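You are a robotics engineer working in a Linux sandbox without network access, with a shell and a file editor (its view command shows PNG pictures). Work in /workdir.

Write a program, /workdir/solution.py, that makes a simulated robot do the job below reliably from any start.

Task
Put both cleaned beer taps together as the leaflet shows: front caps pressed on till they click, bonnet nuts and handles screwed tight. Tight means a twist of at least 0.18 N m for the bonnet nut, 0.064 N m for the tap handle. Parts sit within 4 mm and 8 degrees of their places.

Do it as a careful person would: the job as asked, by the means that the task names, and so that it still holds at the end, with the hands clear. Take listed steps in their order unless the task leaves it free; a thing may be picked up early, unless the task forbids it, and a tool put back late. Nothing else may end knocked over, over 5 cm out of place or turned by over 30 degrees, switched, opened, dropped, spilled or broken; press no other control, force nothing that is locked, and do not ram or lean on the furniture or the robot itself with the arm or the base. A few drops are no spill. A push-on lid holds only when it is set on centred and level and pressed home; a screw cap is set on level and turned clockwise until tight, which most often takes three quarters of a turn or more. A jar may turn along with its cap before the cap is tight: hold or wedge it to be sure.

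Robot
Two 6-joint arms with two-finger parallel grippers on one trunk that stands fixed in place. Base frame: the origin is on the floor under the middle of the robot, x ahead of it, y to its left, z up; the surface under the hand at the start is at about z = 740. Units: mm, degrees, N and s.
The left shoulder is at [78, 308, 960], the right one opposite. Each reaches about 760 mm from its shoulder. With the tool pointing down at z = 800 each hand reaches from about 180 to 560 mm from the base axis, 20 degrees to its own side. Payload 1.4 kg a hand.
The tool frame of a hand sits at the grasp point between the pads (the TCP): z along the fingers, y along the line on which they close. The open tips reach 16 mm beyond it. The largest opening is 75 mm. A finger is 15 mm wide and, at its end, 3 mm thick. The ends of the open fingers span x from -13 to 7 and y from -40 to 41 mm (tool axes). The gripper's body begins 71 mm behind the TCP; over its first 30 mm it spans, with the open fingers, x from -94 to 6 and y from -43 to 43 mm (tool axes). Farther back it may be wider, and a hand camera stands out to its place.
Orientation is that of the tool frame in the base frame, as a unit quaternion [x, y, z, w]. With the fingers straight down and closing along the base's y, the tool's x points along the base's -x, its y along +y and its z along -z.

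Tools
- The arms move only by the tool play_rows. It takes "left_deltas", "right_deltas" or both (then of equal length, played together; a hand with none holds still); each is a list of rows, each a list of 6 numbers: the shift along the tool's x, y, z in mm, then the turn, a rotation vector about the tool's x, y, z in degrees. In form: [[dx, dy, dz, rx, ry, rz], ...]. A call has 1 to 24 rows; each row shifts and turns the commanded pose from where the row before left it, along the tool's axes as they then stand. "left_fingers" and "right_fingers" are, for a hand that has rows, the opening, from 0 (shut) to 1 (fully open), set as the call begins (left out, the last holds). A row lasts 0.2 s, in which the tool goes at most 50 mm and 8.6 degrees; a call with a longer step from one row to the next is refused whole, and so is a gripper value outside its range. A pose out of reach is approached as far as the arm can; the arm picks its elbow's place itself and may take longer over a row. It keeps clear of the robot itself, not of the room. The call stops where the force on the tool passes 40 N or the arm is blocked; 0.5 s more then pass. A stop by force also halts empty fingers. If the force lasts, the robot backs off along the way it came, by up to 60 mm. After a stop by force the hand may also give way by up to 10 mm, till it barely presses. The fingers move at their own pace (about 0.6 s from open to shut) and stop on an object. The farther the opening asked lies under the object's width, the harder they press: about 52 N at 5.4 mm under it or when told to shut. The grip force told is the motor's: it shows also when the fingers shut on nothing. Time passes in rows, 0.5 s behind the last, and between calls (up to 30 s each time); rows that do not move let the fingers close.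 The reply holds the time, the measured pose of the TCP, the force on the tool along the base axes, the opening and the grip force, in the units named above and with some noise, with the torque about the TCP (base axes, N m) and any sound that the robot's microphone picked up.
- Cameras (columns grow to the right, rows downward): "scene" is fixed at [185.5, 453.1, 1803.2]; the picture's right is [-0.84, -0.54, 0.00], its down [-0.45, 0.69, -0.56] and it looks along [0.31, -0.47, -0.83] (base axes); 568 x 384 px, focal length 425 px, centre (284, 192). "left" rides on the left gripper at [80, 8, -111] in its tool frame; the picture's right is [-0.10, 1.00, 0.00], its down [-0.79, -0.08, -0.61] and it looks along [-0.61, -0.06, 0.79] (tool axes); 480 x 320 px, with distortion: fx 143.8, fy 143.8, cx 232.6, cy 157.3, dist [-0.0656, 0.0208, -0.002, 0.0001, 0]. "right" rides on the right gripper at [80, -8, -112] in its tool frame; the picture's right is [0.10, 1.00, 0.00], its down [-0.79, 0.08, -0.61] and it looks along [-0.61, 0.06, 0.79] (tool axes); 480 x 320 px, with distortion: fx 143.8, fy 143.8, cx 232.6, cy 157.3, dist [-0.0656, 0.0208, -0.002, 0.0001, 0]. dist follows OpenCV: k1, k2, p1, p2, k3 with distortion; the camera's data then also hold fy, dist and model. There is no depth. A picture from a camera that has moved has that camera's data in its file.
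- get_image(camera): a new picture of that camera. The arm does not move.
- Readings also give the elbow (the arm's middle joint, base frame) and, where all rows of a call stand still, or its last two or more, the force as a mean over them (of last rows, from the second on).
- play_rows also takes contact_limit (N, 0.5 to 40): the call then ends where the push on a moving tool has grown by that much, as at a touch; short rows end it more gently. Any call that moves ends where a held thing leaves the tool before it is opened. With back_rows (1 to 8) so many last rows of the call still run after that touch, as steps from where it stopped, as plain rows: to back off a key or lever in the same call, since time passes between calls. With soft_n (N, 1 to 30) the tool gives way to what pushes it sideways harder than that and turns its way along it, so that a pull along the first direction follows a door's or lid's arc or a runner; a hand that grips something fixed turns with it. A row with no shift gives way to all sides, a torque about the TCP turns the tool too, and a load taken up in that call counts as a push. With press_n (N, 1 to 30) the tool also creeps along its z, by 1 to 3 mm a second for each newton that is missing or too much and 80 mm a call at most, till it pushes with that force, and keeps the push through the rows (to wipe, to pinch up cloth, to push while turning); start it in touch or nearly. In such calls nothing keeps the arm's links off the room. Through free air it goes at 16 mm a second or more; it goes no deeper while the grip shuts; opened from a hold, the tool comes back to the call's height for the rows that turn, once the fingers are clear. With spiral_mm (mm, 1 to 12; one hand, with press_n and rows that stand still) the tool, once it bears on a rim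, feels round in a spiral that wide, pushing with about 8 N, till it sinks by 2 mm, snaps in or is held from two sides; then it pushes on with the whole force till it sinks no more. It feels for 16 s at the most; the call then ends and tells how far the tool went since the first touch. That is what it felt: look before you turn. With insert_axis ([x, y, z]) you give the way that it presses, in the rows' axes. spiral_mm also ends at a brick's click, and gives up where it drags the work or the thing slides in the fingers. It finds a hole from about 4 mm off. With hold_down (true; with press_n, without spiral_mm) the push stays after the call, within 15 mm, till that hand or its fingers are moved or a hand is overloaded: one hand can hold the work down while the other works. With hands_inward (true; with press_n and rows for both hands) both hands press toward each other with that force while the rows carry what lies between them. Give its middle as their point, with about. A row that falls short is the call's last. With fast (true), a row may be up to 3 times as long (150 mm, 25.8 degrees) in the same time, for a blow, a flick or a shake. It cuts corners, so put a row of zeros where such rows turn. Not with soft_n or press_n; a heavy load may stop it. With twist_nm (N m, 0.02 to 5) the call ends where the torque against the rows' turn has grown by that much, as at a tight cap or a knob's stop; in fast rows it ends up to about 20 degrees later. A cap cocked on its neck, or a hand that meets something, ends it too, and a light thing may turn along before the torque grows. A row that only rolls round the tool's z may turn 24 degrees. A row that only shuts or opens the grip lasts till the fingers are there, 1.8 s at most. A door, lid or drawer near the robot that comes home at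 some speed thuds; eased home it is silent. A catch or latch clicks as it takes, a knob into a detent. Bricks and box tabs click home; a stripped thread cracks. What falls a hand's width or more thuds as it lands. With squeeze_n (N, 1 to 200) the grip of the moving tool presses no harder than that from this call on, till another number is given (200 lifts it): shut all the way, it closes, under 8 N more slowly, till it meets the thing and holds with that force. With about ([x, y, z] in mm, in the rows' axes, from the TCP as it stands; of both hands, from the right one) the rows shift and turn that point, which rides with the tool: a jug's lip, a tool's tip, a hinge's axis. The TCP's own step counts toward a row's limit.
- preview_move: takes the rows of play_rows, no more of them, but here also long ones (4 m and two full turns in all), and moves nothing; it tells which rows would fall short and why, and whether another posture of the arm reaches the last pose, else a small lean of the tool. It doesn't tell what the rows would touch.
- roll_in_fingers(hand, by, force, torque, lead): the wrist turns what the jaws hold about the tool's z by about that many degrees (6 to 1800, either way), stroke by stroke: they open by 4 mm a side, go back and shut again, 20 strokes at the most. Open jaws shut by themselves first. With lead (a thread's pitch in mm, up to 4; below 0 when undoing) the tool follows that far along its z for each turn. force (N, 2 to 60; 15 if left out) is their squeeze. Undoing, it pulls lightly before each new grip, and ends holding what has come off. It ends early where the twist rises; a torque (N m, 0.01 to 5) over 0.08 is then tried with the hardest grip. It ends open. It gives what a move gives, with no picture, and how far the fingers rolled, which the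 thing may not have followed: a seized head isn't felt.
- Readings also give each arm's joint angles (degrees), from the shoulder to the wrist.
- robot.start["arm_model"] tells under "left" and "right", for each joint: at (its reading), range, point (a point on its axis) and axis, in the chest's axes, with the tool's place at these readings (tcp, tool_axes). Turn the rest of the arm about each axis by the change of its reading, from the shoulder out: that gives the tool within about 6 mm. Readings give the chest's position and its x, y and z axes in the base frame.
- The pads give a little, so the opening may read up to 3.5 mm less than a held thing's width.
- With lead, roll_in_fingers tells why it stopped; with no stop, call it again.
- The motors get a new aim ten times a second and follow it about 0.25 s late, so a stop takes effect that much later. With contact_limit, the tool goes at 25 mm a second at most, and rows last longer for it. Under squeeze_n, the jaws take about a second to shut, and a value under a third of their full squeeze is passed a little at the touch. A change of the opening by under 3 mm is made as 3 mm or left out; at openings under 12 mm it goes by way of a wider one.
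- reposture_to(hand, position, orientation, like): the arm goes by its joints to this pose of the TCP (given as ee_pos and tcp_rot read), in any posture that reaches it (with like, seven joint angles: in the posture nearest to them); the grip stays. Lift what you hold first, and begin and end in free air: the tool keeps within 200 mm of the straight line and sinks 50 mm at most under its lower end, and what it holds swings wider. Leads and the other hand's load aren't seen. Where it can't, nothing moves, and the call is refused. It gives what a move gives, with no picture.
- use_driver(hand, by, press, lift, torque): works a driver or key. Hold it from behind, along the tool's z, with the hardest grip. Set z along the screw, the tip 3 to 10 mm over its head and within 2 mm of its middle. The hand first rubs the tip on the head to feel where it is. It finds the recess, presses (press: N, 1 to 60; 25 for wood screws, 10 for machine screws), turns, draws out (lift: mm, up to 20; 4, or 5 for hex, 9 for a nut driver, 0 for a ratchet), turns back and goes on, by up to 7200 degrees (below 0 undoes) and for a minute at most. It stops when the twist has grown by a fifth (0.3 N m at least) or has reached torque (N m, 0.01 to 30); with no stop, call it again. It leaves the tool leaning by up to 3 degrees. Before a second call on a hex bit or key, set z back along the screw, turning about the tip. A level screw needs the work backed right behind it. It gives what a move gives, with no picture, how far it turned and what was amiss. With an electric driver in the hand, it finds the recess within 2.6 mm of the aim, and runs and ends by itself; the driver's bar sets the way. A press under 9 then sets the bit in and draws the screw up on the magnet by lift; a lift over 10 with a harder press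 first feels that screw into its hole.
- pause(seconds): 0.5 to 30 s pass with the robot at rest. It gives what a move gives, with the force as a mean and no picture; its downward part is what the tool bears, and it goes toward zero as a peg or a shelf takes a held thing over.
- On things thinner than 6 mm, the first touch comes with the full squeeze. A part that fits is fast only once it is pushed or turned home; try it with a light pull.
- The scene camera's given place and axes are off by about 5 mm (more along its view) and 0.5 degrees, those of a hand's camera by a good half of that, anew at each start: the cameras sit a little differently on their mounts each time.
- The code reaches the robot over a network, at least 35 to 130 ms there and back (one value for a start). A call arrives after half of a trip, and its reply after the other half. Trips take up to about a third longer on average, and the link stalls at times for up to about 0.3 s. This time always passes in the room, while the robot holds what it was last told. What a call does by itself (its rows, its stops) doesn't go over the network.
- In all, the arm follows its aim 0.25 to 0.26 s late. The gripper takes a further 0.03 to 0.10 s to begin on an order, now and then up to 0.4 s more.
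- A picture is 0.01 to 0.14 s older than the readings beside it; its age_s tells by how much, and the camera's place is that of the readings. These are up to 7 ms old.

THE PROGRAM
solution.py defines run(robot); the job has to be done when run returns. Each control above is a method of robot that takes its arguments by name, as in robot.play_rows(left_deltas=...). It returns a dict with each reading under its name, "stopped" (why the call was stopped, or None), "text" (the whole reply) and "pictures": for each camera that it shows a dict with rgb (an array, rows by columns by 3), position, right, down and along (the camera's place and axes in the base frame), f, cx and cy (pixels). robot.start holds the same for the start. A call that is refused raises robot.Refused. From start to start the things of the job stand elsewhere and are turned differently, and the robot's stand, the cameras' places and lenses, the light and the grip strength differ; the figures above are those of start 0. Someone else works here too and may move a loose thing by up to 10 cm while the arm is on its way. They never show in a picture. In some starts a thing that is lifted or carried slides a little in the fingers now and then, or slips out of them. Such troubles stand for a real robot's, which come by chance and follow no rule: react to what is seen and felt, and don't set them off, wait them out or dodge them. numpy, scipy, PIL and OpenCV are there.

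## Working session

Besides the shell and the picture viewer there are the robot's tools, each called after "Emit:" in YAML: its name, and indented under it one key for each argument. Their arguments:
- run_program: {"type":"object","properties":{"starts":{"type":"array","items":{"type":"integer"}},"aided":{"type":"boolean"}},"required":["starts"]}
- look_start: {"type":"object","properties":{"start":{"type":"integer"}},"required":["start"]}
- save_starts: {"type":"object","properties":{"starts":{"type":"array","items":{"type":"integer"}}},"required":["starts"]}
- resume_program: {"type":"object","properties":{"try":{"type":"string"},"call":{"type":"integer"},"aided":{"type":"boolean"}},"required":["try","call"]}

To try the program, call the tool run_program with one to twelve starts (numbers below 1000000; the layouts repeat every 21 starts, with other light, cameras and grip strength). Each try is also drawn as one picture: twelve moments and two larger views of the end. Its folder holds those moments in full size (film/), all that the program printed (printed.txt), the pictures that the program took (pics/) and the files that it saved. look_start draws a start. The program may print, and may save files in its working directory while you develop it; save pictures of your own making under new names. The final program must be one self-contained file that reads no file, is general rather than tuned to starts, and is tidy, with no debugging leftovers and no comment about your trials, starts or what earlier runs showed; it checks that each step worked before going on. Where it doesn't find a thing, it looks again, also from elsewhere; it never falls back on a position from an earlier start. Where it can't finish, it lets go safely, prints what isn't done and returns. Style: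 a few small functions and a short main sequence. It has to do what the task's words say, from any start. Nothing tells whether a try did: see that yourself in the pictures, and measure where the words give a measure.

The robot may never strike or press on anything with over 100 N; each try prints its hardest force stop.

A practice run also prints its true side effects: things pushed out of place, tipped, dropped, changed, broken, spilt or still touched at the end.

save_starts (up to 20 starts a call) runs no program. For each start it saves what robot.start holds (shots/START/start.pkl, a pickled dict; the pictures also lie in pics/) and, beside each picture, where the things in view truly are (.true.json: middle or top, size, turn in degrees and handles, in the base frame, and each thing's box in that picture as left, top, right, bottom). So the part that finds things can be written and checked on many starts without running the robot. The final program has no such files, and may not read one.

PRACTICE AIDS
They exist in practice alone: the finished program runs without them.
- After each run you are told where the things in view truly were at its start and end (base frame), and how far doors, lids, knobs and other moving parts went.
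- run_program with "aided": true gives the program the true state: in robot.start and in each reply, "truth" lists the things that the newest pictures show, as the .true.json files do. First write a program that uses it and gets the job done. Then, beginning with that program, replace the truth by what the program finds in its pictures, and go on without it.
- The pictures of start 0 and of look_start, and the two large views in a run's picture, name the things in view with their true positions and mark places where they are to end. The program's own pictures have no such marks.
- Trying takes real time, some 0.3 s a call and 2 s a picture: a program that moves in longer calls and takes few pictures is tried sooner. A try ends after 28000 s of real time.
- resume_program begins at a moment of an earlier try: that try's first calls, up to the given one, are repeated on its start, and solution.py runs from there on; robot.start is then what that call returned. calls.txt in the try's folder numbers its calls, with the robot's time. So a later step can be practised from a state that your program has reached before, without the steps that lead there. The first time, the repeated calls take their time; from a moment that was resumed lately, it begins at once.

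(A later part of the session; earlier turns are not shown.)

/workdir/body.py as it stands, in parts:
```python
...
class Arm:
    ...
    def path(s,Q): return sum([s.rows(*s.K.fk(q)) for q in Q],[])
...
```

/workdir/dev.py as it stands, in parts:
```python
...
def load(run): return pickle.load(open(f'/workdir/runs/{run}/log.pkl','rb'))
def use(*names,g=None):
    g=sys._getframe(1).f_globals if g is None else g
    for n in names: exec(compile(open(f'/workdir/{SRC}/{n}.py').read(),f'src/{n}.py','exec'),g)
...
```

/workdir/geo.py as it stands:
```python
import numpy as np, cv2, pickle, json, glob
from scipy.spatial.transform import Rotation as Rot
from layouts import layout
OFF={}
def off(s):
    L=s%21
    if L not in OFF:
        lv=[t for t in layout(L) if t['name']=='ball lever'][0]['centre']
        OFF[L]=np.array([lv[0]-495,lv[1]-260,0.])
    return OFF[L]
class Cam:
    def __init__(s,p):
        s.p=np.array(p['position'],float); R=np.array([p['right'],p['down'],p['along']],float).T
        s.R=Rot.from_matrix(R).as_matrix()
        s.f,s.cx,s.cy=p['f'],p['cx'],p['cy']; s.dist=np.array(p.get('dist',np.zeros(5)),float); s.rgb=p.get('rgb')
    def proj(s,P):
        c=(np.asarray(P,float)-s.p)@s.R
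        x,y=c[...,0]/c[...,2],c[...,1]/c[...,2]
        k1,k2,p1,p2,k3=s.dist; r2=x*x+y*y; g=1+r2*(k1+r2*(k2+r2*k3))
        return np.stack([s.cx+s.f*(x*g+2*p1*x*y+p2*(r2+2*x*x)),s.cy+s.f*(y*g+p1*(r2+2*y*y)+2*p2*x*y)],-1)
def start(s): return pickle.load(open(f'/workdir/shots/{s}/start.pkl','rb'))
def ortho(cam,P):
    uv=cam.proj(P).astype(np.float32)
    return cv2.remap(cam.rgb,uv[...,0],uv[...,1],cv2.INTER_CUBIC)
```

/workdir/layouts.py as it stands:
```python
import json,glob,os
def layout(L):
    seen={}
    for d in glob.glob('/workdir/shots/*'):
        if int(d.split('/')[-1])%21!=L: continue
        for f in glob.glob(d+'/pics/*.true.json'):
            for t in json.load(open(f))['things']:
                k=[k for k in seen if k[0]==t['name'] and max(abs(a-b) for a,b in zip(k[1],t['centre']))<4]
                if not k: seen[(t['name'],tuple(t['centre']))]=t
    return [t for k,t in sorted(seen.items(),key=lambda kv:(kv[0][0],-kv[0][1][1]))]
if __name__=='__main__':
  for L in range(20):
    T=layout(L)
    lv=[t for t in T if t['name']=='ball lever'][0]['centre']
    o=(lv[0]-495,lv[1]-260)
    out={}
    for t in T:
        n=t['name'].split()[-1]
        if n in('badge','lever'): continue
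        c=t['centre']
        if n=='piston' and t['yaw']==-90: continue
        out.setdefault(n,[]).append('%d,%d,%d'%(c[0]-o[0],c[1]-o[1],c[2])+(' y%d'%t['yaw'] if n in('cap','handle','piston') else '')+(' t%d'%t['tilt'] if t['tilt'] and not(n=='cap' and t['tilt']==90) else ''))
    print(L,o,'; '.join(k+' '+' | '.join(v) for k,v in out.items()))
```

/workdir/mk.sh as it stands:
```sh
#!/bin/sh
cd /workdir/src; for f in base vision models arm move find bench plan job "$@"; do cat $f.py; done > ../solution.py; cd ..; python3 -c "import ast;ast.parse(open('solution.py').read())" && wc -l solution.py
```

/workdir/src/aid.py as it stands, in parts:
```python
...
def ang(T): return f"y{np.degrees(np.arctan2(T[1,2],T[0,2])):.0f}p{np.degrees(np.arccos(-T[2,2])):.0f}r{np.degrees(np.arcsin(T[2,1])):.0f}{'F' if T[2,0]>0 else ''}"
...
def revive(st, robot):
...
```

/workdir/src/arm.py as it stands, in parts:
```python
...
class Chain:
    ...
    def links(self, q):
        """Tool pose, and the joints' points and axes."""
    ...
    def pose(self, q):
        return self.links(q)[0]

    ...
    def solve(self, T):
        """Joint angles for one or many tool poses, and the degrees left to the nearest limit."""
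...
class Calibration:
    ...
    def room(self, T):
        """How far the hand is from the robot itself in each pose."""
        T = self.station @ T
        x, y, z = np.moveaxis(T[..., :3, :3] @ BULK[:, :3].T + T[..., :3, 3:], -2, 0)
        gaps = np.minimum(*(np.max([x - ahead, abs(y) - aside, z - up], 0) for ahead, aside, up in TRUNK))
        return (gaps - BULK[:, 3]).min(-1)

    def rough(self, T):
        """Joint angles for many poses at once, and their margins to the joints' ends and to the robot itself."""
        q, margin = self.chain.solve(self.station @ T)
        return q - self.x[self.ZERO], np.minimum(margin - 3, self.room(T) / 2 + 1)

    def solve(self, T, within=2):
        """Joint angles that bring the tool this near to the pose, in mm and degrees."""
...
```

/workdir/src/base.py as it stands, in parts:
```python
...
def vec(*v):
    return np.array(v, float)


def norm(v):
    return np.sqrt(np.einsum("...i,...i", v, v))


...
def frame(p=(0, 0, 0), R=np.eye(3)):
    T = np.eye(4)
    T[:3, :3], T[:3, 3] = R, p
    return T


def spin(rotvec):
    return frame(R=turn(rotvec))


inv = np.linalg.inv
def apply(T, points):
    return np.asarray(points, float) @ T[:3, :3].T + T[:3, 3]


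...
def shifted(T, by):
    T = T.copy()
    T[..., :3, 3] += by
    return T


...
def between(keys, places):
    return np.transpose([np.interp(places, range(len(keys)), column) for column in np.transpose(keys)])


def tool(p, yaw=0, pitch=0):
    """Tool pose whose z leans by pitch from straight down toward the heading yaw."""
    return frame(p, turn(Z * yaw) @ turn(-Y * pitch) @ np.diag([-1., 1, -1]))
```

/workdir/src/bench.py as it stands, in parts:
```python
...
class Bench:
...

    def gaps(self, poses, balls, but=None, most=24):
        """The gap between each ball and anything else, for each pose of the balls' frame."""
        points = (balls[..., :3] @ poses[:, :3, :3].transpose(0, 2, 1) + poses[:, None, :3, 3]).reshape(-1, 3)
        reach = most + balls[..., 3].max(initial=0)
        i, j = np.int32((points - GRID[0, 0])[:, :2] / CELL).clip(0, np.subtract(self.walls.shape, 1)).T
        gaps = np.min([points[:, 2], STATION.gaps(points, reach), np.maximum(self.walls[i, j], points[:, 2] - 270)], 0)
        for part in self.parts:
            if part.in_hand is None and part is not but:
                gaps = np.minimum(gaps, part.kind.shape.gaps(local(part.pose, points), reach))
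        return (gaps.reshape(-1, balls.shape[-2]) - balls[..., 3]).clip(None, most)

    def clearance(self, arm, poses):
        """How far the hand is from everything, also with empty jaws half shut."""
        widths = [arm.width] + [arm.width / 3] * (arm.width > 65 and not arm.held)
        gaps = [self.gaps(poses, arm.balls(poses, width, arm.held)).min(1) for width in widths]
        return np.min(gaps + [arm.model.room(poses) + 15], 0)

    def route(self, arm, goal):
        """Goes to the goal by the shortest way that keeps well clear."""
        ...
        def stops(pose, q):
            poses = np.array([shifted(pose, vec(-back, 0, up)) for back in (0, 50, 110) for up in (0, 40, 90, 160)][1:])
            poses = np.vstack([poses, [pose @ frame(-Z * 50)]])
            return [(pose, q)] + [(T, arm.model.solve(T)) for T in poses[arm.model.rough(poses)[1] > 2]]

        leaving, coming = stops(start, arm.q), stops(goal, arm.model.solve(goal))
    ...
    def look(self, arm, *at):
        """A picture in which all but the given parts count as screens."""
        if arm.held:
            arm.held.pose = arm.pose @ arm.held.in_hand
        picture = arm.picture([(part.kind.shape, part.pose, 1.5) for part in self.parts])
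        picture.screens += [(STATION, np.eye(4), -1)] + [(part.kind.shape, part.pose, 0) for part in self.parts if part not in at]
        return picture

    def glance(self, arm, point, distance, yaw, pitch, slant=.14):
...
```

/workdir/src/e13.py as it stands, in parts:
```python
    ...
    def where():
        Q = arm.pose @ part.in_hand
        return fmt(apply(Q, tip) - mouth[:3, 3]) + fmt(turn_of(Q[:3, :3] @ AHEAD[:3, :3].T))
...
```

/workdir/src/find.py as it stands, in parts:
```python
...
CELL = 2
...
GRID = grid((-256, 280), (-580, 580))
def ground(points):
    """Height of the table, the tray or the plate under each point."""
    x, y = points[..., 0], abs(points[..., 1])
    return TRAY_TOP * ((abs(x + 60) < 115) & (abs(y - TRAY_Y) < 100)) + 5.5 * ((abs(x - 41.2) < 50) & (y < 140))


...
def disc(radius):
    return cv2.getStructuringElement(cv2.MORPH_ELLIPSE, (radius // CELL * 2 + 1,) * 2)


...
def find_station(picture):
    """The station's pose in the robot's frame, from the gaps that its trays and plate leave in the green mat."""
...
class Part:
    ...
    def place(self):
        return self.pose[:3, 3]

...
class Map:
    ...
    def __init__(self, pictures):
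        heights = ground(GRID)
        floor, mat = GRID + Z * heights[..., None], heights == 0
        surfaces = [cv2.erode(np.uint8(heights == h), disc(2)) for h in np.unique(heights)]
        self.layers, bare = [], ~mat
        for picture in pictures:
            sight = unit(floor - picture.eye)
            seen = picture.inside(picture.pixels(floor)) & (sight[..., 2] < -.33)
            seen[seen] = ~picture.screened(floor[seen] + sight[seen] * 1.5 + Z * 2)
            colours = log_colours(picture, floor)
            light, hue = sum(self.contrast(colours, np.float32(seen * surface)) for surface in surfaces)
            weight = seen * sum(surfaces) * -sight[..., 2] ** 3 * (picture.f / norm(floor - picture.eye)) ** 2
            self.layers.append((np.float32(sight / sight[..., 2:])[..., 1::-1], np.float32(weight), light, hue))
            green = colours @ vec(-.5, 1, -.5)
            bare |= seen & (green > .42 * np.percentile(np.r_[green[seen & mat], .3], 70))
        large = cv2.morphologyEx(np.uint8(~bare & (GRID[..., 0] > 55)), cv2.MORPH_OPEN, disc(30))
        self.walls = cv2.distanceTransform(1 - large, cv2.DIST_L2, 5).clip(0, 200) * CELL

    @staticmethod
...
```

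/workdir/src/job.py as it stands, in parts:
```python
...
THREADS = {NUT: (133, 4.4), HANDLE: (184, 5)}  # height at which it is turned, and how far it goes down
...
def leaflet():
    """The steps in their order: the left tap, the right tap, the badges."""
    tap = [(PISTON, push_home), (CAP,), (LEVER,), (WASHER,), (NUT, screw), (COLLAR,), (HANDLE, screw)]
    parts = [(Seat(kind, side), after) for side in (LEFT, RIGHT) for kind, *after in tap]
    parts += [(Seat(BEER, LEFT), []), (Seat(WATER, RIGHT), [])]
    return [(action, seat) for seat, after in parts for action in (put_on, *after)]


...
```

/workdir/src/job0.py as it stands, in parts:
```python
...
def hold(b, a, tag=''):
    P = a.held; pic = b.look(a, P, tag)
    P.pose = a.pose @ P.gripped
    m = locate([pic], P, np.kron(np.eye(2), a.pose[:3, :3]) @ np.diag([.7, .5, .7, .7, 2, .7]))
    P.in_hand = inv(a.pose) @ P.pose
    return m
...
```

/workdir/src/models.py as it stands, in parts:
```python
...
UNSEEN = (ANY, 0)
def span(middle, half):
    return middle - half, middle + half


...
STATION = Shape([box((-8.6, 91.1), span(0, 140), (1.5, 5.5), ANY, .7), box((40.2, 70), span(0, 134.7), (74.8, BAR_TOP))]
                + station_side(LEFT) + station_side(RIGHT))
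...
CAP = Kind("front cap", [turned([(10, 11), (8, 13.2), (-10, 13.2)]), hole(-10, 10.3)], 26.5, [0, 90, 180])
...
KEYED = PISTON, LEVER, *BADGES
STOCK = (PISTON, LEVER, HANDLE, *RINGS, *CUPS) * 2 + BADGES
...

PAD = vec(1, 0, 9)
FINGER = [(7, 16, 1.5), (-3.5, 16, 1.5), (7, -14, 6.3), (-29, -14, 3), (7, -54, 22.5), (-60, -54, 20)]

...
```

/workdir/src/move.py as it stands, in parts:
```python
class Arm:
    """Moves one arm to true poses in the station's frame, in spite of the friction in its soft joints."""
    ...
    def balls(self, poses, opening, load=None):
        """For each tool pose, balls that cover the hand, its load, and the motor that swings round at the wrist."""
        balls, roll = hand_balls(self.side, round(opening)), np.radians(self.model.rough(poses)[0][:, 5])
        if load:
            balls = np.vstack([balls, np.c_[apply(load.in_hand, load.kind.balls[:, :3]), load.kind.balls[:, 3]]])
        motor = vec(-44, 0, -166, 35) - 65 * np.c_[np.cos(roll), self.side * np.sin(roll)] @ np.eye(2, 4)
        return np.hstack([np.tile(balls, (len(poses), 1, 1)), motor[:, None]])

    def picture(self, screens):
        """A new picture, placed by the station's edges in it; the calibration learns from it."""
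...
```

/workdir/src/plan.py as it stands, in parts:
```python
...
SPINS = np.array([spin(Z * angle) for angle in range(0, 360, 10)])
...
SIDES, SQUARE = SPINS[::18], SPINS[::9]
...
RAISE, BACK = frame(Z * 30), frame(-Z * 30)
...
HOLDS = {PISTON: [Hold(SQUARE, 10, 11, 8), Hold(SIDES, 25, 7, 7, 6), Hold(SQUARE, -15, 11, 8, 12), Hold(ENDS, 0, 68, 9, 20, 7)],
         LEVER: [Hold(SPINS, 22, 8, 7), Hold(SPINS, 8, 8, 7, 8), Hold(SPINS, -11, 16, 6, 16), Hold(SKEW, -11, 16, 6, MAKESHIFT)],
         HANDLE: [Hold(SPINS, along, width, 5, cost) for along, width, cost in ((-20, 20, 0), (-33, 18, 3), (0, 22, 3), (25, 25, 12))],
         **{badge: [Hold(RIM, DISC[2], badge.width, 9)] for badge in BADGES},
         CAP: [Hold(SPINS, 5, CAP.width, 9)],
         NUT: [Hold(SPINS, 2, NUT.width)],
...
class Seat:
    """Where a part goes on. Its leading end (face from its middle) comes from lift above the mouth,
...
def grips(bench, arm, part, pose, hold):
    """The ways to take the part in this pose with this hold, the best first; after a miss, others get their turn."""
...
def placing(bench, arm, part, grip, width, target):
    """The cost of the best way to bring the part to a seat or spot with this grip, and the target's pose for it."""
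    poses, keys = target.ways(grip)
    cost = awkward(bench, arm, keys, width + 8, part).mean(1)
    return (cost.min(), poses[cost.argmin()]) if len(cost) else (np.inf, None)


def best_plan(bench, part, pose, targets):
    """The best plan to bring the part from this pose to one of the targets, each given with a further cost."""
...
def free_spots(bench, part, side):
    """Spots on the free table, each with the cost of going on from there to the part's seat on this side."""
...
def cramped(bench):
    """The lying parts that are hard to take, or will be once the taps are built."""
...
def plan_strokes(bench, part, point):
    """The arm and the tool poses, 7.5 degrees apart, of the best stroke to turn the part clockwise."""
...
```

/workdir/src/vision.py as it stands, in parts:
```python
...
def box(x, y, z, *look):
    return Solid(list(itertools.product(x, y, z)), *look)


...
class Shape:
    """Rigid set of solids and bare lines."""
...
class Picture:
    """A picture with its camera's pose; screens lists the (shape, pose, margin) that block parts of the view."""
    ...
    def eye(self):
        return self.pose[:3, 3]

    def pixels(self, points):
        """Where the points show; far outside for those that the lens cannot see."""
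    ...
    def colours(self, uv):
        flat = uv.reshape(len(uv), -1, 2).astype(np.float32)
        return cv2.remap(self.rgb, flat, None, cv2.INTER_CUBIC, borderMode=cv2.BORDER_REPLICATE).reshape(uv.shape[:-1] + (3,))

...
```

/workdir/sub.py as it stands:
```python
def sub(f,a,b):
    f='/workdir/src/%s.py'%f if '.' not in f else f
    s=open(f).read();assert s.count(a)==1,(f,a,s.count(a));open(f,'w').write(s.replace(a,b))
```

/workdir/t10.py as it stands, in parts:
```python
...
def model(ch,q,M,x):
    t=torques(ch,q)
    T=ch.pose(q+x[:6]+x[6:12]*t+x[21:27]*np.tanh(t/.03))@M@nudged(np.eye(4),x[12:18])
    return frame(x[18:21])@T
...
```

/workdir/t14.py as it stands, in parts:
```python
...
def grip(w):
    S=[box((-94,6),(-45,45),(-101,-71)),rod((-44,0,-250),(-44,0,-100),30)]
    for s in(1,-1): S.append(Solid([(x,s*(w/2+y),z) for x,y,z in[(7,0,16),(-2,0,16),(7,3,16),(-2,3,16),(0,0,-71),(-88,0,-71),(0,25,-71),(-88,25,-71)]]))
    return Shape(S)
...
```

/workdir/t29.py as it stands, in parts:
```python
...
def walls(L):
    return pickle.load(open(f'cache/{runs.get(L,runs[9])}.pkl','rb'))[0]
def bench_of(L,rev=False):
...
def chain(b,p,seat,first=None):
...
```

```bash
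cd /workdir; for s in 20 41 62; do echo == $s; cut -c1-420 runs/043_start$s/dev.txt | head -14; done; echo; cut -c1-150 runs/043_start465/dev.txt | head -20; cat v.py
```

```text
== 20
42 86s survey badge[13 260 48]0.60 badge[12 -340 48]0.61 handle[12 359 58]0.60 piston[-130 360 28]0.55 lever[-59 -239 48]0.49 lever[-61 359 48]0.50 piston[-130 -240 29]0.54 handle[32 -252 22]0.70 nut[-72 289 22]0.55 nut[-35 -351 22]0.55 cap[-128 251 25]0.53 washer[-203 31 6]0.64 collar[-157 -106 7]0.56 washer[-115 -15 6]0.58 cap[-66 -285 24]0.43 collar[84 -35 12]0.46
42 86s cramped brass collar[84 -35 12]
51 148s   inspect brass collar sure [84.1 -35.0 12.4] [0.00 0.00 1.00] 0.51 T[82 -34 12]y20t0
52 152s TROUBLE no clear way 0.29 [-0.0 0.0 0.1]
54 155s cramped brass collar[84 -35 12]
63 183s   inspect brass collar sure [84.7 -34.3 12.1] [0.01 0.00 1.00] 0.54 T[82 -34 12]y20t0
64 188s TROUBLE no clear way 0.40 [0.1 0.7 -0.4]
66 190s cramped brass collar[85 -34 12]
75 217s   inspect brass collar sure [83.7 -33.6 8.2] [0.40 0.13 0.91] 0.54 T[82 -34 12]y20t0
76 221s TROUBLE no clear way 0.37 [0.4 0.1 -0.3]
78 224s cramped brass collar[84 -34 8]
88 256s   inspect brass collar sure [83.8 -35.1 12.3] [-0.00 -0.00 1.00] 0.48 T[82 -34 12]y20t0
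89 261s TROUBLE no clear way 0.39 [-0.0 -0.1 -0.2]
91 263s cramped brass collar[84 -35 12]
== 41
41 87s survey badge[12 -339 48]0.64 handle[13 360 57]0.74 badge[13 260 48]0.62 lever[-61 -240 48]0.60 piston[-130 -240 29]0.63 piston[-130 360 28]0.50 handle[32 -252 23]0.72 nut[-71 288 22]0.62 cap[-66 -285 25]0.56 nut[-36 -351 22]0.57 collar[-157 -106 6]0.61 cap[-128 251 25]0.53 washer[-203 31 6]0.66 washer[-115 -15 6]0.62 collar[83 -35 12]0.54 lever[151 -256 6]0.49
43 122s END
== 62
41 82s survey badge[12 -340 48]0.67 handle[13 360 58]0.70 badge[13 261 47]0.57 piston[-130 -240 29]0.60 lever[-60 -240 47]0.52 piston[-130 361 28]0.48 handle[32 -252 22]0.66 nut[-36 -351 22]0.60 nut[-71 289 22]0.57 collar[-158 -106 6]0.63 washer[-115 -15 6]0.62 washer[-203 31 6]0.62 cap[-66 -285 24]0.46 collar[83 -34 12]0.51 cap[-202 -240 13]0.45 lever[236 91 15]0.33
45 122s    unplaced right 0.00
47 123s    unplaced right 0.00
49 125s   inspect ball lever GONE [235.6 91.3 15.3] [-0.12 -0.99 0.05] 0.33 T[-60 360 48]y-90t0
76 206s survey badge[12 -340 48]0.67 badge[11 259 49]0.63 piston[-130 -239 30]0.64 piston[-130 360 28]0.64 handle[13 363 57]0.64 lever[-61 -240 49]0.48 lever[-60 360 47]0.45 handle[33 -252 22]0.69 collar[84 -34 12]0.71 nut[-35 -351 22]0.56 nut[-72 288 22]0.55 collar[-158 -106 6]0.70 washer[-116 -15 6]0.69 washer[-203 30 6]0.59 nut[-212 -229 16]0.49 nut[140 -381 27]0.38
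81 241s    unplaced right 0.00
83 243s   inspect bonnet nut GONE [139.5 -381.1 26.5] [0.03 -1.00 -0.03] 0.38 T[-35 -351 21]y-83t0
124 335s survey badge[12 260 48]0.63 handle[13 360 57]0.66 badge[13 -340 47]0.63 piston[-129 -240 28]0.54 piston[-130 359 28]0.51 lever[-60 -240 48]0.47 lever[-60 359 46]0.44 handle[33 -252 22]0.68 nut[-72 288 22]0.50 nut[-36 -352 22]0.56 washer[-202 30 6]0.63 collar[83 -35 12]0.65 collar[-157 -106 6]0.60 cap[-129 251 25]0.42 cap[-66 -285 24]0.46 washer[-115 -15 6]0.52
124 335s cramped brass collar[83 -35 12]
133 367s   inspect brass collar sure [81.9 -34.5 11.2] [0.02 -0.00 1.00] 0.51 Tball washer[-115 -15 6]y-26t0
133 367s TROUBLE no way to get at the brass collar 0.35 [-0.2 -0.0 0.1]
135 372s cramped brass collar[82 -35 11]
141 386s   inspect brass collar sure [83.8 -34.7 11.6] [-0.01 -0.00 1.00] 0.65 Tball washer[-115 -15 6]y-26t0
141 386s TROUBLE no way to get at the brass collar 0.46 [-0.7 -0.1 0.3]

38 67s survey handle[12 -240 58]0.73 badge[12 260 48]0.63 piston[-130 -240 28]0.59 badge[12 -340 48]0.59 piston[-134 360 29]0.61 lever[-61 360 48]0.50
38 67s cramped ball washer[35 85 12]
46 115s   inspect ball washer sure [35.6 83.6 11.8] [0.01 0.01 1.00] 0.51 T[34 85 12]y96t0
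67 156s   grasp 14.7 [34.2 86.5 22.9]
69 158s   picked [35.1 85.7 12.1] T[20 89 37]y96t6 Gerr [0.1 0.0 4.6 0.0 0.9 -0.0]
71 165s    ! play_rows stopped in row 11 (right hand): the held thing left the tool; the commanded pose is now the measured one stopped in row 11 (rig
72 166s TROUBLE stopped in row 11 (right hand): the held thing left the tool; the commanded pose is now the measured one 0.65 [1.2 -1.1 -0.3]
113 249s survey handle[12 -240 58]0.69 piston[-130 -240 28]0.64 badge[12 -340 48]0.62 badge[12 260 48]0.61 piston[-133 360 28]0.59 lever[-60 -240 47]0
115 273s END
"""v.py RUN zoom half call call ...: crops round the part looked at"""
from dev import *
use('base','vision','models','arm','move','find')
ims=[];run=sys.argv[1];sc=float(sys.argv[2]);h=int(sys.argv[3])
for n in sys.argv[4:]:
    if '_' in n: run=n;continue
    p=pic(run,int(n.rstrip('o')));c=p.at[0][1][:3,3] if p.at else apply(p.tool,PAD)
    items=([(k.shape,T,(0,255,0)) for k,T in p.at]+[(STATION,np.eye(4))]) if n[-1]=='o' else []
    keep=p.screens;p.screens=p.screens[:1]
    ims.append(label(show(p,items,sc,around(p,c,h) if h else None),f'{run[4:]} {p.n}'))
sheet(ims,max(1,int(1500//ims[0].shape[1])))
```

```bash
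cd /workdir; export OMP_NUM_THREADS=1 OPENBLAS_NUM_THREADS=1; cat dev.py | head -60; cat > t110.py <<'E'
from dev import *
use('base','vision','models','arm','move','find')
import zlib
ims=[]
for s in (20,41,62):
    L=pickle.load(open(f'runs/043_start{s}/log.pkl','rb'));st=L['states']['end']
    w=np.frombuffer(zlib.decompress(st['walls']),np.uint8).reshape(GRID.shape[:2])
    im=np.dstack([np.where(w==0,0,255-w//2).astype(np.uint8)]*3);im[ground(GRID)>0]//=2
    for p in st['parts']:
        i,j=((p['pose'][:2,3]-GRID[0,0,:2])/2).astype(int);cv2.circle(im,(j,i),4,(0,0,255),-1)
    ims.append(im[::-1,::-1])
st=pickle.load(open('shots/20/start.pkl','rb'));P=Picture(st['pictures']['scene']);T=find_station(P)
ims.append(np.uint8(P.colours(P.pixels(apply(T,GRID))).clip(0,255))[::-1,::-1,::-1])
cv2.imwrite('pics/a.png',np.vstack([np.hstack(ims[:2]),np.hstack(ims[2:])]))
E
python3 t110.py
```

```text
import pickle,numpy as np,cv2,glob,json,sys,time
np.set_printoptions(precision=2,suppress=True,linewidth=200)
import os; SRC=os.environ.get('SRC','src')
def load(run): return pickle.load(open(f'/workdir/runs/{run}/log.pkl','rb'))
def use(*names,g=None):
    g=sys._getframe(1).f_globals if g is None else g
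    for n in names: exec(compile(open(f'/workdir/{SRC}/{n}.py').read(),f'src/{n}.py','exec'),g)
def show(pic,items,sc=3,crop=None,flip=True,most=3000):
    """items: (shape,pose[,colour]) outlines over the picture"""
    im=np.clip(pic.rgb[...,::-1],0,255).astype(np.uint8)
    x0,y0,x1,y1=crop or (0,0,im.shape[1],im.shape[0])
    M=np.array([[1/sc,0,x0+.5/sc-.5],[0,1/sc,y0+.5/sc-.5]])
    im=cv2.warpAffine(im,M,(int((x1-x0)*sc),int((y1-y0)*sc)),flags=cv2.INTER_CUBIC|cv2.WARP_INVERSE_MAP)
    for it in items:
        o=pic.outline(it[0],it[1],most)
        for u in (o[1]-(x0,y0)+.5)*sc-.5: cv2.circle(im,tuple(int(round(a*8)) for a in u),3,it[2] if len(it)>2 else (0,0,255),-1,cv2.LINE_AA,3)
    return np.ascontiguousarray(im[::-1,::-1]) if flip else im
def around(pic,p,w,h=None):
    u=pic.pixels(np.array(p,float)).round().astype(int);h=h or w
    return (u[0]-w,u[1]-h,u[0]+w,u[1]+h)
def label(im,t): cv2.putText(im,str(t),(3,14),0,.5,(0,255,255),1); return im
def sheet(ims,cols,out='/workdir/pics/a.png'):
    from mont import mont
    mont(ims,out,1,cols)
def pics(run,tag=None,side=None,g=None):
    g=sys._getframe(1).f_globals if g is None else g
    D=load(run);out=[]
    for n in D['notes']:
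        if n[1]=='pic' and tag in(None,n[3]) and side in(None,n[2]):
            r=D['log'][n[0]-1][2];p=g['Picture'](r['pictures'][n[2]]);p.given=p.pose;p.pose=n[4];p.tool=n[5];p.width=n[6];p.note=n;p.truth=r.get('truth');p.side=n[2];p.tag=n[3];p.run=run
            p.screens=[(g['gripper'](round(p.width)),p.tool,1)];out.append(p)
    return out
def ortho(pic,O,u,v,ur,vr,sc=6,step=10,gain=None):
    """view of plane O+a*u+b*v, a right, b up, with grid"""
    a=ur[0]+(np.arange(int((ur[1]-ur[0])*sc))+.5)/sc;b=vr[1]-(np.arange(int((vr[1]-vr[0])*sc))+.5)/sc
    P=np.array(O,float)+a[None,:,None]*np.array(u,float)+b[:,None,None]*np.array(v,float)
    uv=pic.pixels(P).astype(np.float32)
    im=cv2.remap(pic.rgb[...,::-1],uv,None,cv2.INTER_LANCZOS4)
    im=(np.clip(im/255,0,1)**(gain or .7)*255).astype(np.uint8)
    for A in range(int(np.ceil(ur[0]/step))*step,int(ur[1])+1,step):
        x=int(round((A-ur[0])*sc));cv2.putText(im,str(A),(x-10,im.shape[0]-3),0,.35,(0,255,255),1)
        for B in range(int(np.ceil(vr[0]/step))*step,int(vr[1])+1,step):
            y=int(round((vr[1]-B)*sc));cv2.drawMarker(im,(x,y),(0,0,255),0,5)
    for B in range(int(np.ceil(vr[0]/step))*step,int(vr[1])+1,step):
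        cv2.putText(im,str(B),(1,int((vr[1]-B)*sc)+4),0,.35,(0,255,255),1)
    return im
def allpics(g,runs=('009_start0','009_start2','009_start4','009_start13')):
    return [p for r in runs for p in pics(r,g=g)]
def db(name='db.pkl'):
    g=sys._getframe(1).f_globals;out=[];G={}
    for d in pickle.load(open('/workdir/'+name,'rb')):
        p=g['Picture'].__new__(g['Picture']);p.__dict__.update(d);p.rgb=p.rgb.astype(np.float32)
        w=round(p.width);G[w]=G.get(w) or g['gripper'](w);p.screens=[(G[w],p.tool,3)];out.append(p)
    return out
def best(P,pt,direction,n=3,power=3,pad=25):
    """pictures that see pt from about this direction, near"""
    pt=np.array(pt,float);d=np.array(direction,float);d/=np.linalg.norm(d);sc=[]
    Q=pt+pad*np.array([[0,0,0],[1,0,0],[-1,0,0],[0,1,0],[0,-1,0],[0,0,1],[0,0,-1]])
    for p in P:
        v=p.eye-pt;r=np.linalg.norm(v)
```

View /workdir/pics/a.png

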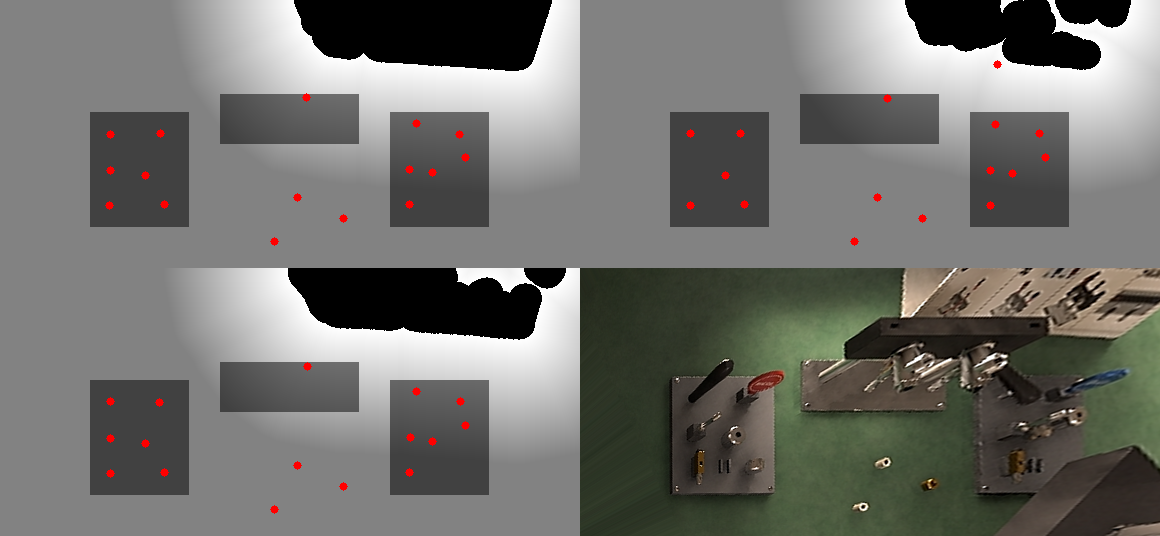

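```bash
cd /workdir; export OMP_NUM_THREADS=1 OPENBLAS_NUM_THREADS=1; python3 - <<'E'
import glob,json,pickle
seen=set()
for r in sorted(glob.glob('runs/03[67]_*/log.pkl'))[:14]+['runs/043_start62/log.pkl']:
    L=pickle.load(open(r,'rb'))
    for n,name,kw,rep in L['log']:
        t=[t for t in rep.get('truth',[]) if 'leaf' in t['name']]
        if t: print(int(r.split('start')[1].split('/')[0])%21,L['O'],{k:v for k,v in t[0].items() if k not in('box','name')});break
E
cat > t111.py <<'E'
from dev import *
use('base','vision','models','arm','move','find','bench','plan','job','aid')
class R: pass
def rv(run,key='end'):
    L=load(run);b,steps=revive(L['states'][key],R());return b
Arm.run=lambda a,path,relax=True:setattr(a,'q',path[-1])
if __name__=='__main__':
  for s in (20,41,62):
    b=rv(f'043_start{s}');p=min(b.parts,key=lambda q:norm(q.place-(82,-34,12)));a=b.arms[-1]
    print(s,p.place,p.misses,len(p.tried));p.misses=0;p.tried=p.tried[:0];p.pose=frame((82.5,-34.3,11.5))
    for h in HOLDS[p.kind]:
        for g in grips(b,a,p,p.pose,h)[:3]:
            T=p.pose@g.tool;print('  ',h.width,h.cost,round(g.cost,1),ang(T),T[:3,3].round(),g.away.round(),a.model.rough(T)[0].round(),b.gaps(T[None],a.balls(T[None],h.width+h.play),p).min().round(1))
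    print([q.place for q in cramped(b)])
E
python3 t111.py
```

```text
5 [505. -50. 740.] {'centre': [764.0, -333.0, 873.0], 'size': [420.0, 193.0, 265.0], 'yaw': -90.0, 'tilt': 0, 'foot_top_z': [740.0, 1005.0]}
6 [555.   0. 740.] {'centre': [851.0, -394.0, 873.0], 'size': [420.0, 193.0, 265.0], 'yaw': -96.0, 'tilt': 0, 'foot_top_z': [740.0, 1005.0]}
7 [ 555. -100.  740.] {'centre': [880.0, -431.0, 873.0], 'size': [420.0, 193.0, 265.0], 'yaw': -91.0, 'tilt': 0, 'foot_top_z': [740.0, 1005.0]}
8 [505.   0. 740.] {'centre': [755.0, -381.0, 873.0], 'size': [420.0, 193.0, 265.0], 'yaw': -87.0, 'tilt': 0, 'foot_top_z': [740.0, 1005.0]}
9 [ 505. -100.  740.] {'centre': [790.0, -380.0, 873.0], 'size': [420.0, 193.0, 265.0], 'yaw': -83.0, 'tilt': 0, 'foot_top_z': [740.0, 1005.0]}
10 [555.   0. 740.] {'centre': [871.0, -353.0, 873.0], 'size': [420.0, 193.0, 265.0], 'yaw': -89.0, 'tilt': 0, 'foot_top_z': [740.0, 1005.0]}
11 [505. -50. 740.] {'centre': [815.0, -294.0, 873.0], 'size': [420.0, 193.0, 265.0], 'yaw': -88.0, 'tilt': 0, 'foot_top_z': [740.0, 1005.0]}
12 [505. -50. 740.] {'centre': [765.0, -325.0, 873.0], 'size': [420.0, 193.0, 265.0], 'yaw': -83.0, 'tilt': 0, 'foot_top_z': [740.0, 1005.0]}
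13 [505.   0. 740.] {'centre': [769.0, -347.0, 873.0], 'size': [420.0, 193.0, 265.0], 'yaw': -90.0, 'tilt': 0, 'foot_top_z': [740.0, 1005.0]}
14 [505. -50. 740.] {'centre': [752.0, -335.0, 873.0], 'size': [420.0, 193.0, 265.0], 'yaw': -91.0, 'tilt': 0, 'foot_top_z': [740.0, 1005.0]}
15 [555.   0. 740.] {'centre': [818.0, -389.0, 873.0], 'size': [420.0, 193.0, 265.0], 'yaw': -73.0, 'tilt': 0, 'foot_top_z': [740.0, 1005.0]}
4 [505.  50. 740.] {'centre': [827.0, -316.0, 873.0], 'size': [420.0, 193.0, 265.0], 'yaw': -93.0, 'tilt': 0, 'foot_top_z': [740.0, 1005.0]}
0 [ 555. -100.  740.] {'centre': [776.0, -497.0, 873.0], 'size': [420.0, 193.0, 265.0], 'yaw': -99.0, 'tilt': 0, 'foot_top_z': [740.0, 1005.0]}
3 [505.   0. 740.] {'centre': [706.0, -270.0, 873.0], 'size': [420.0, 193.0, 265.0], 'yaw': -101.0, 'tilt': 0, 'foot_top_z': [740.0, 1005.0]}
20 [554.97474683  99.61940777 740.        ] {'centre': [440.0, -688.0, 873.0], 'size': [420.0, 193.0, 265.0], 'yaw': -139.0, 'tilt': 0, 'foot_top_z': [740.0, 1005.0]}
20 [ 84.72 -33.92  12.02] 9 9
   20 25 45.5 y-160p5r0F [ 84. -34.  23.] [ 0.  0. 30.] [-14.  70.  46.  69.  90.   9.] 0.5
   20 25 48.2 y-85p7r-7 [ 83. -33.  24.] [ 0.  0. 30.] [-13.  66.  54.  64.  97.  26.] 0.7
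[array([ 82.5, -34.3,  11.5])]
41 [ 83.5  -34.66  12.22] 0 0
   20 0 8.0 y170p5r0F [ 84. -35.  23.] [ 0.  0. 30.] [-18.  66.  55.  64.  88.  36.] 1.7
   20 0 9.1 y160p10r0F [ 85. -35.  24.] [ 0.  0. 30.] [-20.  69.  51.  68.  84.  43.] 2.5
   20 25 32.5 y116p9r7F [ 84. -36.  24.] [ 0.  0. 30.] [-20.  61.  65.  55.  83.  34.] 1.1
   20 25 33.0 y170p5r0F [ 84. -35.  23.] [ 0.  0. 30.] [-18.  66.  55.  64.  88.  36.] 1.7
   20 25 33.9 y160p10r0F [ 85. -35.  23.] [ 0.  0. 30.] [-20.  69.  51.  68.  84.  43.] 1.5
[]
62 [ 82.42 -34.94  12.43] 9 1
[array([ 82.5, -34.3,  11.5])]
```

```bash
cd /workdir; export OMP_NUM_THREADS=1 OPENBLAS_NUM_THREADS=1; cat > e.py <<'E'
from sub import sub
sub('bench', '''        i, j = np.int32((points - GRID[0, 0])[:, :2] / CELL).clip(0, np.subtract(self.walls.shape, 1)).T
        gaps = np.min([points[:, 2], STATION.gaps(points, reach), np.maximum(self.walls[i, j], points[:, 2] - 270)], 0)
''', '''        gaps = np.min([points[:, 2], STATION.gaps(points, reach), self.wall_gaps(points)], 0)
''')
sub('bench', '''    def gaps(self, poses, balls, but=None, most=24):''', '''    def wall_gaps(self, points):
        """The distance of each point from the leaflet, which leans back from its foot."""
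        height, last = points[:, 2], np.subtract(self.walls.shape, 1)
        under, foot = (self.walls[tuple(np.int32((p - GRID[0, 0])[:, :2] / CELL).clip(0, last).T)]
                       for p in (points, points - np.outer(height, X) / 2))
        return np.max([under, foot - height / 6, height - 270], 0)

    def gaps(self, poses, balls, but=None, most=24):''')
sub('bench', '''            poses = np.array([shifted(pose, vec(-back, 0, up)) for back in (0, 50, 110) for up in (0, 40, 90, 160)][1:])
            poses = np.vstack([poses, [pose @ frame(-Z * 50)]])
            return [(pose, q)] + [(T, arm.model.solve(T)) for T in poses[arm.model.rough(poses)[1] > 2]]
''', '''            poses = [shifted(pose, vec(-back, 0, up)) for back in (0, 50, 110) for up in (0, 40, 90, 160)]
            keys = arm.model.rough(np.array(poses + [pose @ frame(-Z * 50)]))[0]
            keys = (keys[1:] - keys[0] + q).clip(*arm.model.limits + [[5], [-5]])
            return [(pose, q)] + [(arm.model.tool(key), key) for key in keys]
''')
sub('bench', '''        picture = arm.picture([(part.kind.shape, part.pose, 1.5) for part in self.parts])
        picture.screens += [(STATION, np.eye(4), -1)] + [(part.kind.shape, part.pose, 0) for part in self.parts if part not in at]
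''', '''        picture = arm.picture([(part.kind.shape, part.pose, 1.5) for part in self.parts])
        picture.screens += [(STATION, np.eye(4), -1), (BEAM, inv(arm.model.station), 12)]
        picture.screens += [(part.kind.shape, part.pose, 0) for part in self.parts if part not in at]
''')
sub('models', '''PAD = vec(1, 0, 9)
''', '''BEAM = Shape([box((0, 150), span(0, 420), (800, 850), *UNSEEN)])  # carries the shoulders; in the robot's frame
PAD = vec(1, 0, 9)
''')
sub('find', '''        self.walls = cv2.distanceTransform(1 - large, cv2.DIST_L2, 5).clip(0, 200) * CELL
''', '''        large = cv2.morphologyEx(large, cv2.MORPH_CLOSE, disc(70))
        self.walls = cv2.distanceTransform(1 - large, cv2.DIST_L2, 5).clip(0, 200) * CELL
''')
E
PYTHONPATH=. python3 e.py; sed -n 40,70p t29.py
cat > t112.py <<'E'
from t111 import *
for s in (20,41,62):
    b=rv(f'043_start{s}');p=min(b.parts,key=lambda q:norm(q.place-(82,-34,12)));a=b.arms[-1]
    p.misses=0;p.tried=p.tried[:0];p.pose=frame((82.5,-34.3,11.5));t=time.time()
    pl=best_plan(b,p,p.pose,free_spots(b,p,1));g=pl.grip;T=pl.pose@g.tool
    print(s,round(pl.cost),round(g.cost),ang(T),T[:3,3].round(),pl.target.pose[:3,3],[q.place for q in cramped(b)],round(time.time()-t))
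    a.width=31;a.q=a.model.solve(tool((-50,-100,200),20,30))
    def run(a,path,relax=True):
        P=np.array([a.model.tool(q) for q in path]);print('  ',len(path),b.clearance(a,P).round().astype(int)[::2],P[:,2,3].max().round());a.q=path[-1]
    Arm.run=run
    b.route(a,shifted(T,g.away)@BACK);a.q=a.model.solve(shifted(T,g.away));a.held=p;p.in_hand=inv(g.tool);a.width=20
    b.route(a,tool((-160,0,50),20,30))
E
python3 t112.py
```

```text
        if plan.target is seat: break
        p.pose=plan.target.pose;o+=f' to {fmt(p.place[:2],0)}{fmt(p.pose[:3,2])}t{plan.target.tilt}'
        if first: break
    return o,k,plan
if __name__=='__main__':
  for A in sys.argv[2:]:
    L=int(A.rstrip('r'));b=bench_of(L,A[-1]=='r');t=time.time();out=[]
    for p in cramped(b):
        seat=Seat(p.kind,1 if p.place[1]>0 else -1);out.append('CRAMPED '+chain(b,p,seat,best_plan(b,p,p.pose,free_spots(b,p,seat.side)))[0])
    for action,seat in leaflet():
        if action is screw:
            a,poses=plan_strokes(b,seat.part,vec(*seat.mouth[:2,3],THREADS[seat.kind][0]))
            seat.part.pose=seat.pose(THREADS[seat.kind][1])
            if len(poses)<13 or sys.argv[1]=='0': out.append(f'screw {seat.name} {a.name} {ang(poses[0])} {len(poses)}')
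        if action is push_home: seat.part.pose=seat.pose(27)
        if action is not put_on: continue
        c=[p for p in b.parts if not p.fitted and p.kind is seat.kind]
        if not c: out.append('missing '+seat.name);seat.part=Part(seat.kind,seat.pose());continue
        p=seat.part=max(c,key=lambda p:seat.side*p.place[1])
        o,k,plan=chain(b,p,seat)
        if k or plan.cost>float(sys.argv[1]): out.append(o)
        p.pose=seat.pose();p.fitted=True
    print(f'L{A} {time.time()-t:.0f}s',*out,sep='\n  ',flush=True)
20 25 8 y170p5r0F [ 84. -35.  23.] [-160.   120.     6.2] [array([ 82.5, -34.3,  11.5])] 4
   12 [24 24 24 24 23  8] 212.0
   62 [ 6  7 10 11 17 22 23 24 24 18 22 24 24 24 24 24 24 24 24 24 24 24 24 24 24 24 24 24 24 23 22] 224.0
41 25 9 y160p10r0F [ 85. -35.  24.] [-160.   120.     6.2] [] 4
   14 [24 24 24 24 17 24  8] 210.0
   57 [ 6  7 10 12 19 24 24 24 24 15 24 24 24 24 24 24 24 24 24 24 24 24 24 24 24 24 22 22 22] 220.0
62 25 8 y170p5r0F [ 84. -35.  23.] [-160.   120.     6.2] [array([ 82.5, -34.3,  11.5])] 4
   12 [24 24 24 24 22  8] 211.0
   63 [ 6  7 10 11 17 20 20 22 24 23 20 24 24 24 24 24 24 24 24 24 24 24 24 24 24 24 24 24 24 24 24 23] 225.0
```

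```bash
cd /workdir; export OMP_NUM_THREADS=1 OPENBLAS_NUM_THREADS=1; cat > t113.py <<'E'
"""t113.py THRESHOLD L:yaw ...: planner with the robot standing askew"""
import t29
from t29 import *
import zlib
def b_of(L,yaw):
    T=spin(Z*yaw)@frame((555,-100*np.sign(yaw),740))
    b=bench_of(0 if L==20 else L)
    for a in b.arms.values(): a.model.base=inv(T)
    if L==20:
        st=load('043_start20')['states']['end'];BY={k.name:k for k in STOCK}
        b.parts=[Part(BY[d['kind']],d['pose']) for d in st['parts']];b.walls=np.float32(np.frombuffer(zlib.decompress(st['walls']),np.uint8)).reshape(GRID.shape[:2])
    return b
def fore(b,a,T,part):
    q=a.model.solve(T,99);P=apply(a.model.base,a.chain.links(q)[1]);pts=between([P[2],P[3],P[4]],np.r_[np.linspace(0,1,10),1.5])
    return b.gaps(np.eye(4)[None],np.c_[pts,np.full(len(pts),36)][None],part,60).min()
for A in sys.argv[2:]:
    L,yaw=map(int,A.split(':'));b=b_of(L,yaw);t=time.time();out=[]
    for p in cramped(b):
        seat=Seat(p.kind,1 if p.place[1]>0 else -1);out.append('CRAMPED '+chain(b,p,seat,best_plan(b,p,p.pose,free_spots(b,p,seat.side)))[0])
    for action,seat in leaflet():
        if action is screw:
            a,poses=plan_strokes(b,seat.part,vec(*seat.mouth[:2,3],THREADS[seat.kind][0]))
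            seat.part.pose=seat.pose(THREADS[seat.kind][1]);f=min(fore(b,a,T,seat.part) for T in poses)
            if len(poses)<13 or f<30 or sys.argv[1]=='0': out.append(f'screw {seat.name} {a.name} {ang(poses[0])} {len(poses)} f{f:.0f}')
        if action is push_home: seat.part.pose=seat.pose(27)
        if action is not put_on: continue
        c=[p for p in b.parts if not p.fitted and p.kind is seat.kind]
        if not c: out.append('missing '+seat.name);seat.part=Part(seat.kind,seat.pose());continue
        p=seat.part=max(c,key=lambda p:seat.side*p.place[1])
        o,k,plan=chain(b,p,seat);f=99
        if plan.arm:
            T=plan.pose@plan.grip.tool;f=min(fore(b,plan.arm,T,p),fore(b,plan.arm,placing(b,plan.arm,p,plan.grip.tool,plan.grip.hold.width,plan.target)[1]@frame(Z*seat.face)@plan.grip.tool,p))
            o+=f' f{f:.0f} r{plan.arm.model.room(T):.0f} m{plan.arm.model.rough(T)[1]:.0f}'
        if k or plan.cost>float(sys.argv[1]) or f<30: out.append(o)
        p.pose=seat.pose();p.fitted=True
    print(f'L{A} {time.time()-t:.0f}s',*out,sep='\n  ',flush=True)
E
python3 t113.py 0 20:-45 > o1.txt & python3 t113.py 14 20:45 > o2.txt; wait; cat o1.txt o2.txt
```

```text
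L20:-45 9s
  left piston [-130 360 28] [-1.0 0.0 0.0] | 8 l g4 w11 y3p60r4>y-0p60r-0 f60 r319 m28
  left front cap [-128 251 25] [-1.0 0.1 -0.0] | 7 r g4 w26.5 y10p38r12>y0p35r-0 f60 r255 m17
  left ball lever [-61 359 48] [0.0 0.0 1.0] | 5 r g3 w8 y60p55r-0>y60p55r0 f60 r334 m13
  left ball washer [-203 31 6] [-0.0 0.0 1.0] | 6 r g3 w16 y90p40r-0>y50p40r0 f60 r46 m19
  left bonnet nut [-72 289 22] [-0.0 -0.0 1.0] | 4 r g2 w32.5 y68p46r-2>y50p45r-0 f60 r288 m23
  screw left bonnet nut right y90p45r0 13 f60
  left brass collar [85 -34 12] [0.0 -0.0 1.0] | 15 r g8 w20 y169p5r0F>y-30p5r0F f49 r266 m11
  left tap handle [12 359 58] [0.0 -0.0 1.0] | 8 r g6 w20 y61p56r1>y50p55r0 f60 r385 m4
  screw left tap handle right y90p45r0 13 f60
  right piston [-130 -240 29] [-1.0 -0.0 -0.0] | 45 r g24 w11 y154p11r5F>y-90p10r0F to [-205 60][-0.0 -1.0 0.0]t0 | 7 r g4 w11 y90p35r0>y0p35r0 f60 r61 m27
  right front cap [-66 -285 24] [-1.0 -0.1 -0.0] | 15 r g10 w26.5 y76p3r3>y90p20r20F f60 r5 m3
  right ball lever [-59 -239 48] [-0.0 -0.0 1.0] | 6 r g4 w8 y60p37r0>y60p35r0 f60 r18 m10
  right ball washer [-115 -15 6] [-0.0 0.0 1.0] | 6 r g3 w16 y70p40r-0>y40p40r-0 f60 r46 m18
  right bonnet nut [-35 -351 22] [-0.0 0.0 1.0] | 5 r g3 w32.5 y-60p36r0>y40p35r-0 f60 r34 m18
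  screw right bonnet nut right y82p45r0 13 f60
  right brass collar [-157 -106 7] [-0.0 0.0 1.0] | 6 r g3 w20 y-89p30r-0F>y-40p30r-0F f60 r68 m34
  right tap handle [32 -252 22] [-0.8 -0.6 0.0] | 6 r g2 w20 y43p43r4>y-40p45r-0F f60 r52 m27
  screw right tap handle right y82p45r0 13 f60
  left beer badge [13 260 48] [-0.0 -0.0 1.0] | 12 r g6 w49.6 y62p34r30>y62p33r30 f29 r346 m13
  right water badge [12 -340 48] [0.0 0.0 1.0] | 6 r g3 w49.6 y14p36r10>y14p36r10 f60 r17 m10
L20:45 10s
  CRAMPED left front cap [-128 251 25] [-1.0 0.1 -0.0] NONE
  left piston [-130 360 28] [-1.0 0.0 0.0] | 48 l g21 w11 y141p7r4F>y-135p5r-0F to [-160 120][-0.7 -0.7 0.0]t0 | 10 l g7 w11 y45p25r-0>y0p25r-0 f60 r31 m10
  left front cap [-128 251 25] [-1.0 0.1 -0.0] NONE
  left brass collar [85 -34 12] [0.0 -0.0 1.0] | 17 l g13 w20 y-130p25r0F>y40p25r-0F f60 r304 m7
  right tap handle [32 -252 22] [-0.8 -0.6 0.0] | 20 l g13 w20 y-34p27r26F>y-50p80r-0 f60 r402 m3
  right water badge [12 -340 48] [0.0 0.0 1.0] | 17 l g11 w49.6 y-61p44r-40>y-60p44r-40 f45 r392 m3
```

```bash
cd /workdir; export OMP_NUM_THREADS=1 OPENBLAS_NUM_THREADS=1; cat > e.py <<'E'
from sub import sub
sub('plan', '''        mouths = self.mouth @ (SIDES if self.kind in KEYED else SPINS)
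''', '''        mouths = self.mouth @ (SIDES if self.kind in KEYED else SPINS)
        if self.kind is CAP and grip[2, 2] > -.53:  # the hand has to point along the push that clicks it on
            mouths = mouths[:0]
''')
E
PYTHONPATH=. python3 e.py; python3 t113.py 9 20:-45 > o1.txt & python3 t29.py 12 0 2 4 6 9 > o2.txt; wait; cat o1.txt o2.txt; grep -h -B1 -A0 "" /dev/null; for f in runs/03[67]_*/dev.txt; do awk '/put_on .* front cap/{c=1} /put_on .* ball lever/{c=0} c&&/ aim /{print $NF}' $f; done | sed 's/r.*//' | sort | uniq -c | sort -k1 -n -r | awk '{printf "%s:%s ",$2,$1}'
```

```text
L20:-45 14s
  left brass collar [85 -34 12] [0.0 -0.0 1.0] | 15 r g8 w20 y169p5r0F>y-30p5r0F f49 r266 m11
  right piston [-130 -240 29] [-1.0 -0.0 -0.0] | 45 r g24 w11 y154p11r5F>y-90p10r0F to [-205 60][-0.0 -1.0 0.0]t0 | 7 r g4 w11 y90p35r0>y0p35r0 f60 r61 m27
  right front cap [-66 -285 24] [-1.0 -0.1 -0.0] | 29 r g10 w26.5 y76p3r3>y-0p20r-20F to [-205 120][-0.0 -1.0 0.0]t0 | 4 r g2 w26.5 y90p40r0>y0p40r0 f60 r104 m38
  left beer badge [13 260 48] [-0.0 -0.0 1.0] | 12 r g6 w49.6 y62p34r30>y62p33r30 f29 r346 m13
L0 5s
L2 4s
L4 13s
  CRAMPED left brass collar [139 28 6] [0.0 0.0 1.0] | 30 l g18 w20 [0 95 95]y-70p50r0>y-50p50r0 to [-160 0][0.0 0.0 1.0]t0
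  right front cap [-152 -332 20] [-0.0 0.0 -1.0] | 23 r g5 w26.5 y91p35r-0F>y77p57r-20 to [-160 0][0.0 1.0 0.0]t0 | 5 l g3 w26.5 y-90p45r-0>y0p45r-0
L6 4s
L9 8s
  CRAMPED right ball washer [47 -192 8] [-0.0 1.0 0.0] | 43 r g20 w12 y1p10r-0>y45p40r-0 to [-160 0][0.7 -0.7 0.0]t0
y0p41:10 y-0p40:6 y1p40:5 y-1p40:5 y-1p41:4 y-0p35:3 y1p42:2 y1p41:2 y0p40:2 y-1p30:2 y-0p43:2 y-0p41:2 y1p51:1 y1p39:1 y1p37:1 y1p36:1 y1p35:1 y12p41:1 y0p36:1 y0p30:1 y-89p19:1 y-2p41:1 y-1p39:1 y-1p31:1 y-0p46:1 y-0p44:1 y-0p42:1 y-0p39:1 y-0p30:1 
```

```bash
cd /workdir; export OMP_NUM_THREADS=1 OPENBLAS_NUM_THREADS=1; sed -i 's/grip\[2, 2\] > -.53/grip[2, 2] > -.52/' src/plan.py; ./mk.sh aid; cp -r src old/src14
(python3 t113.py 30 0:-45 1:-45 2:45 4:-45 5:45 6:-45 7:45 8:-45 9:-45 10:45 11:-45 12:45 13:-45 14:45 15:-45 16:45 17:-45 18:45 19:-45 > o3.txt 2>&1 &)
```

```text
1833 solution.py
```

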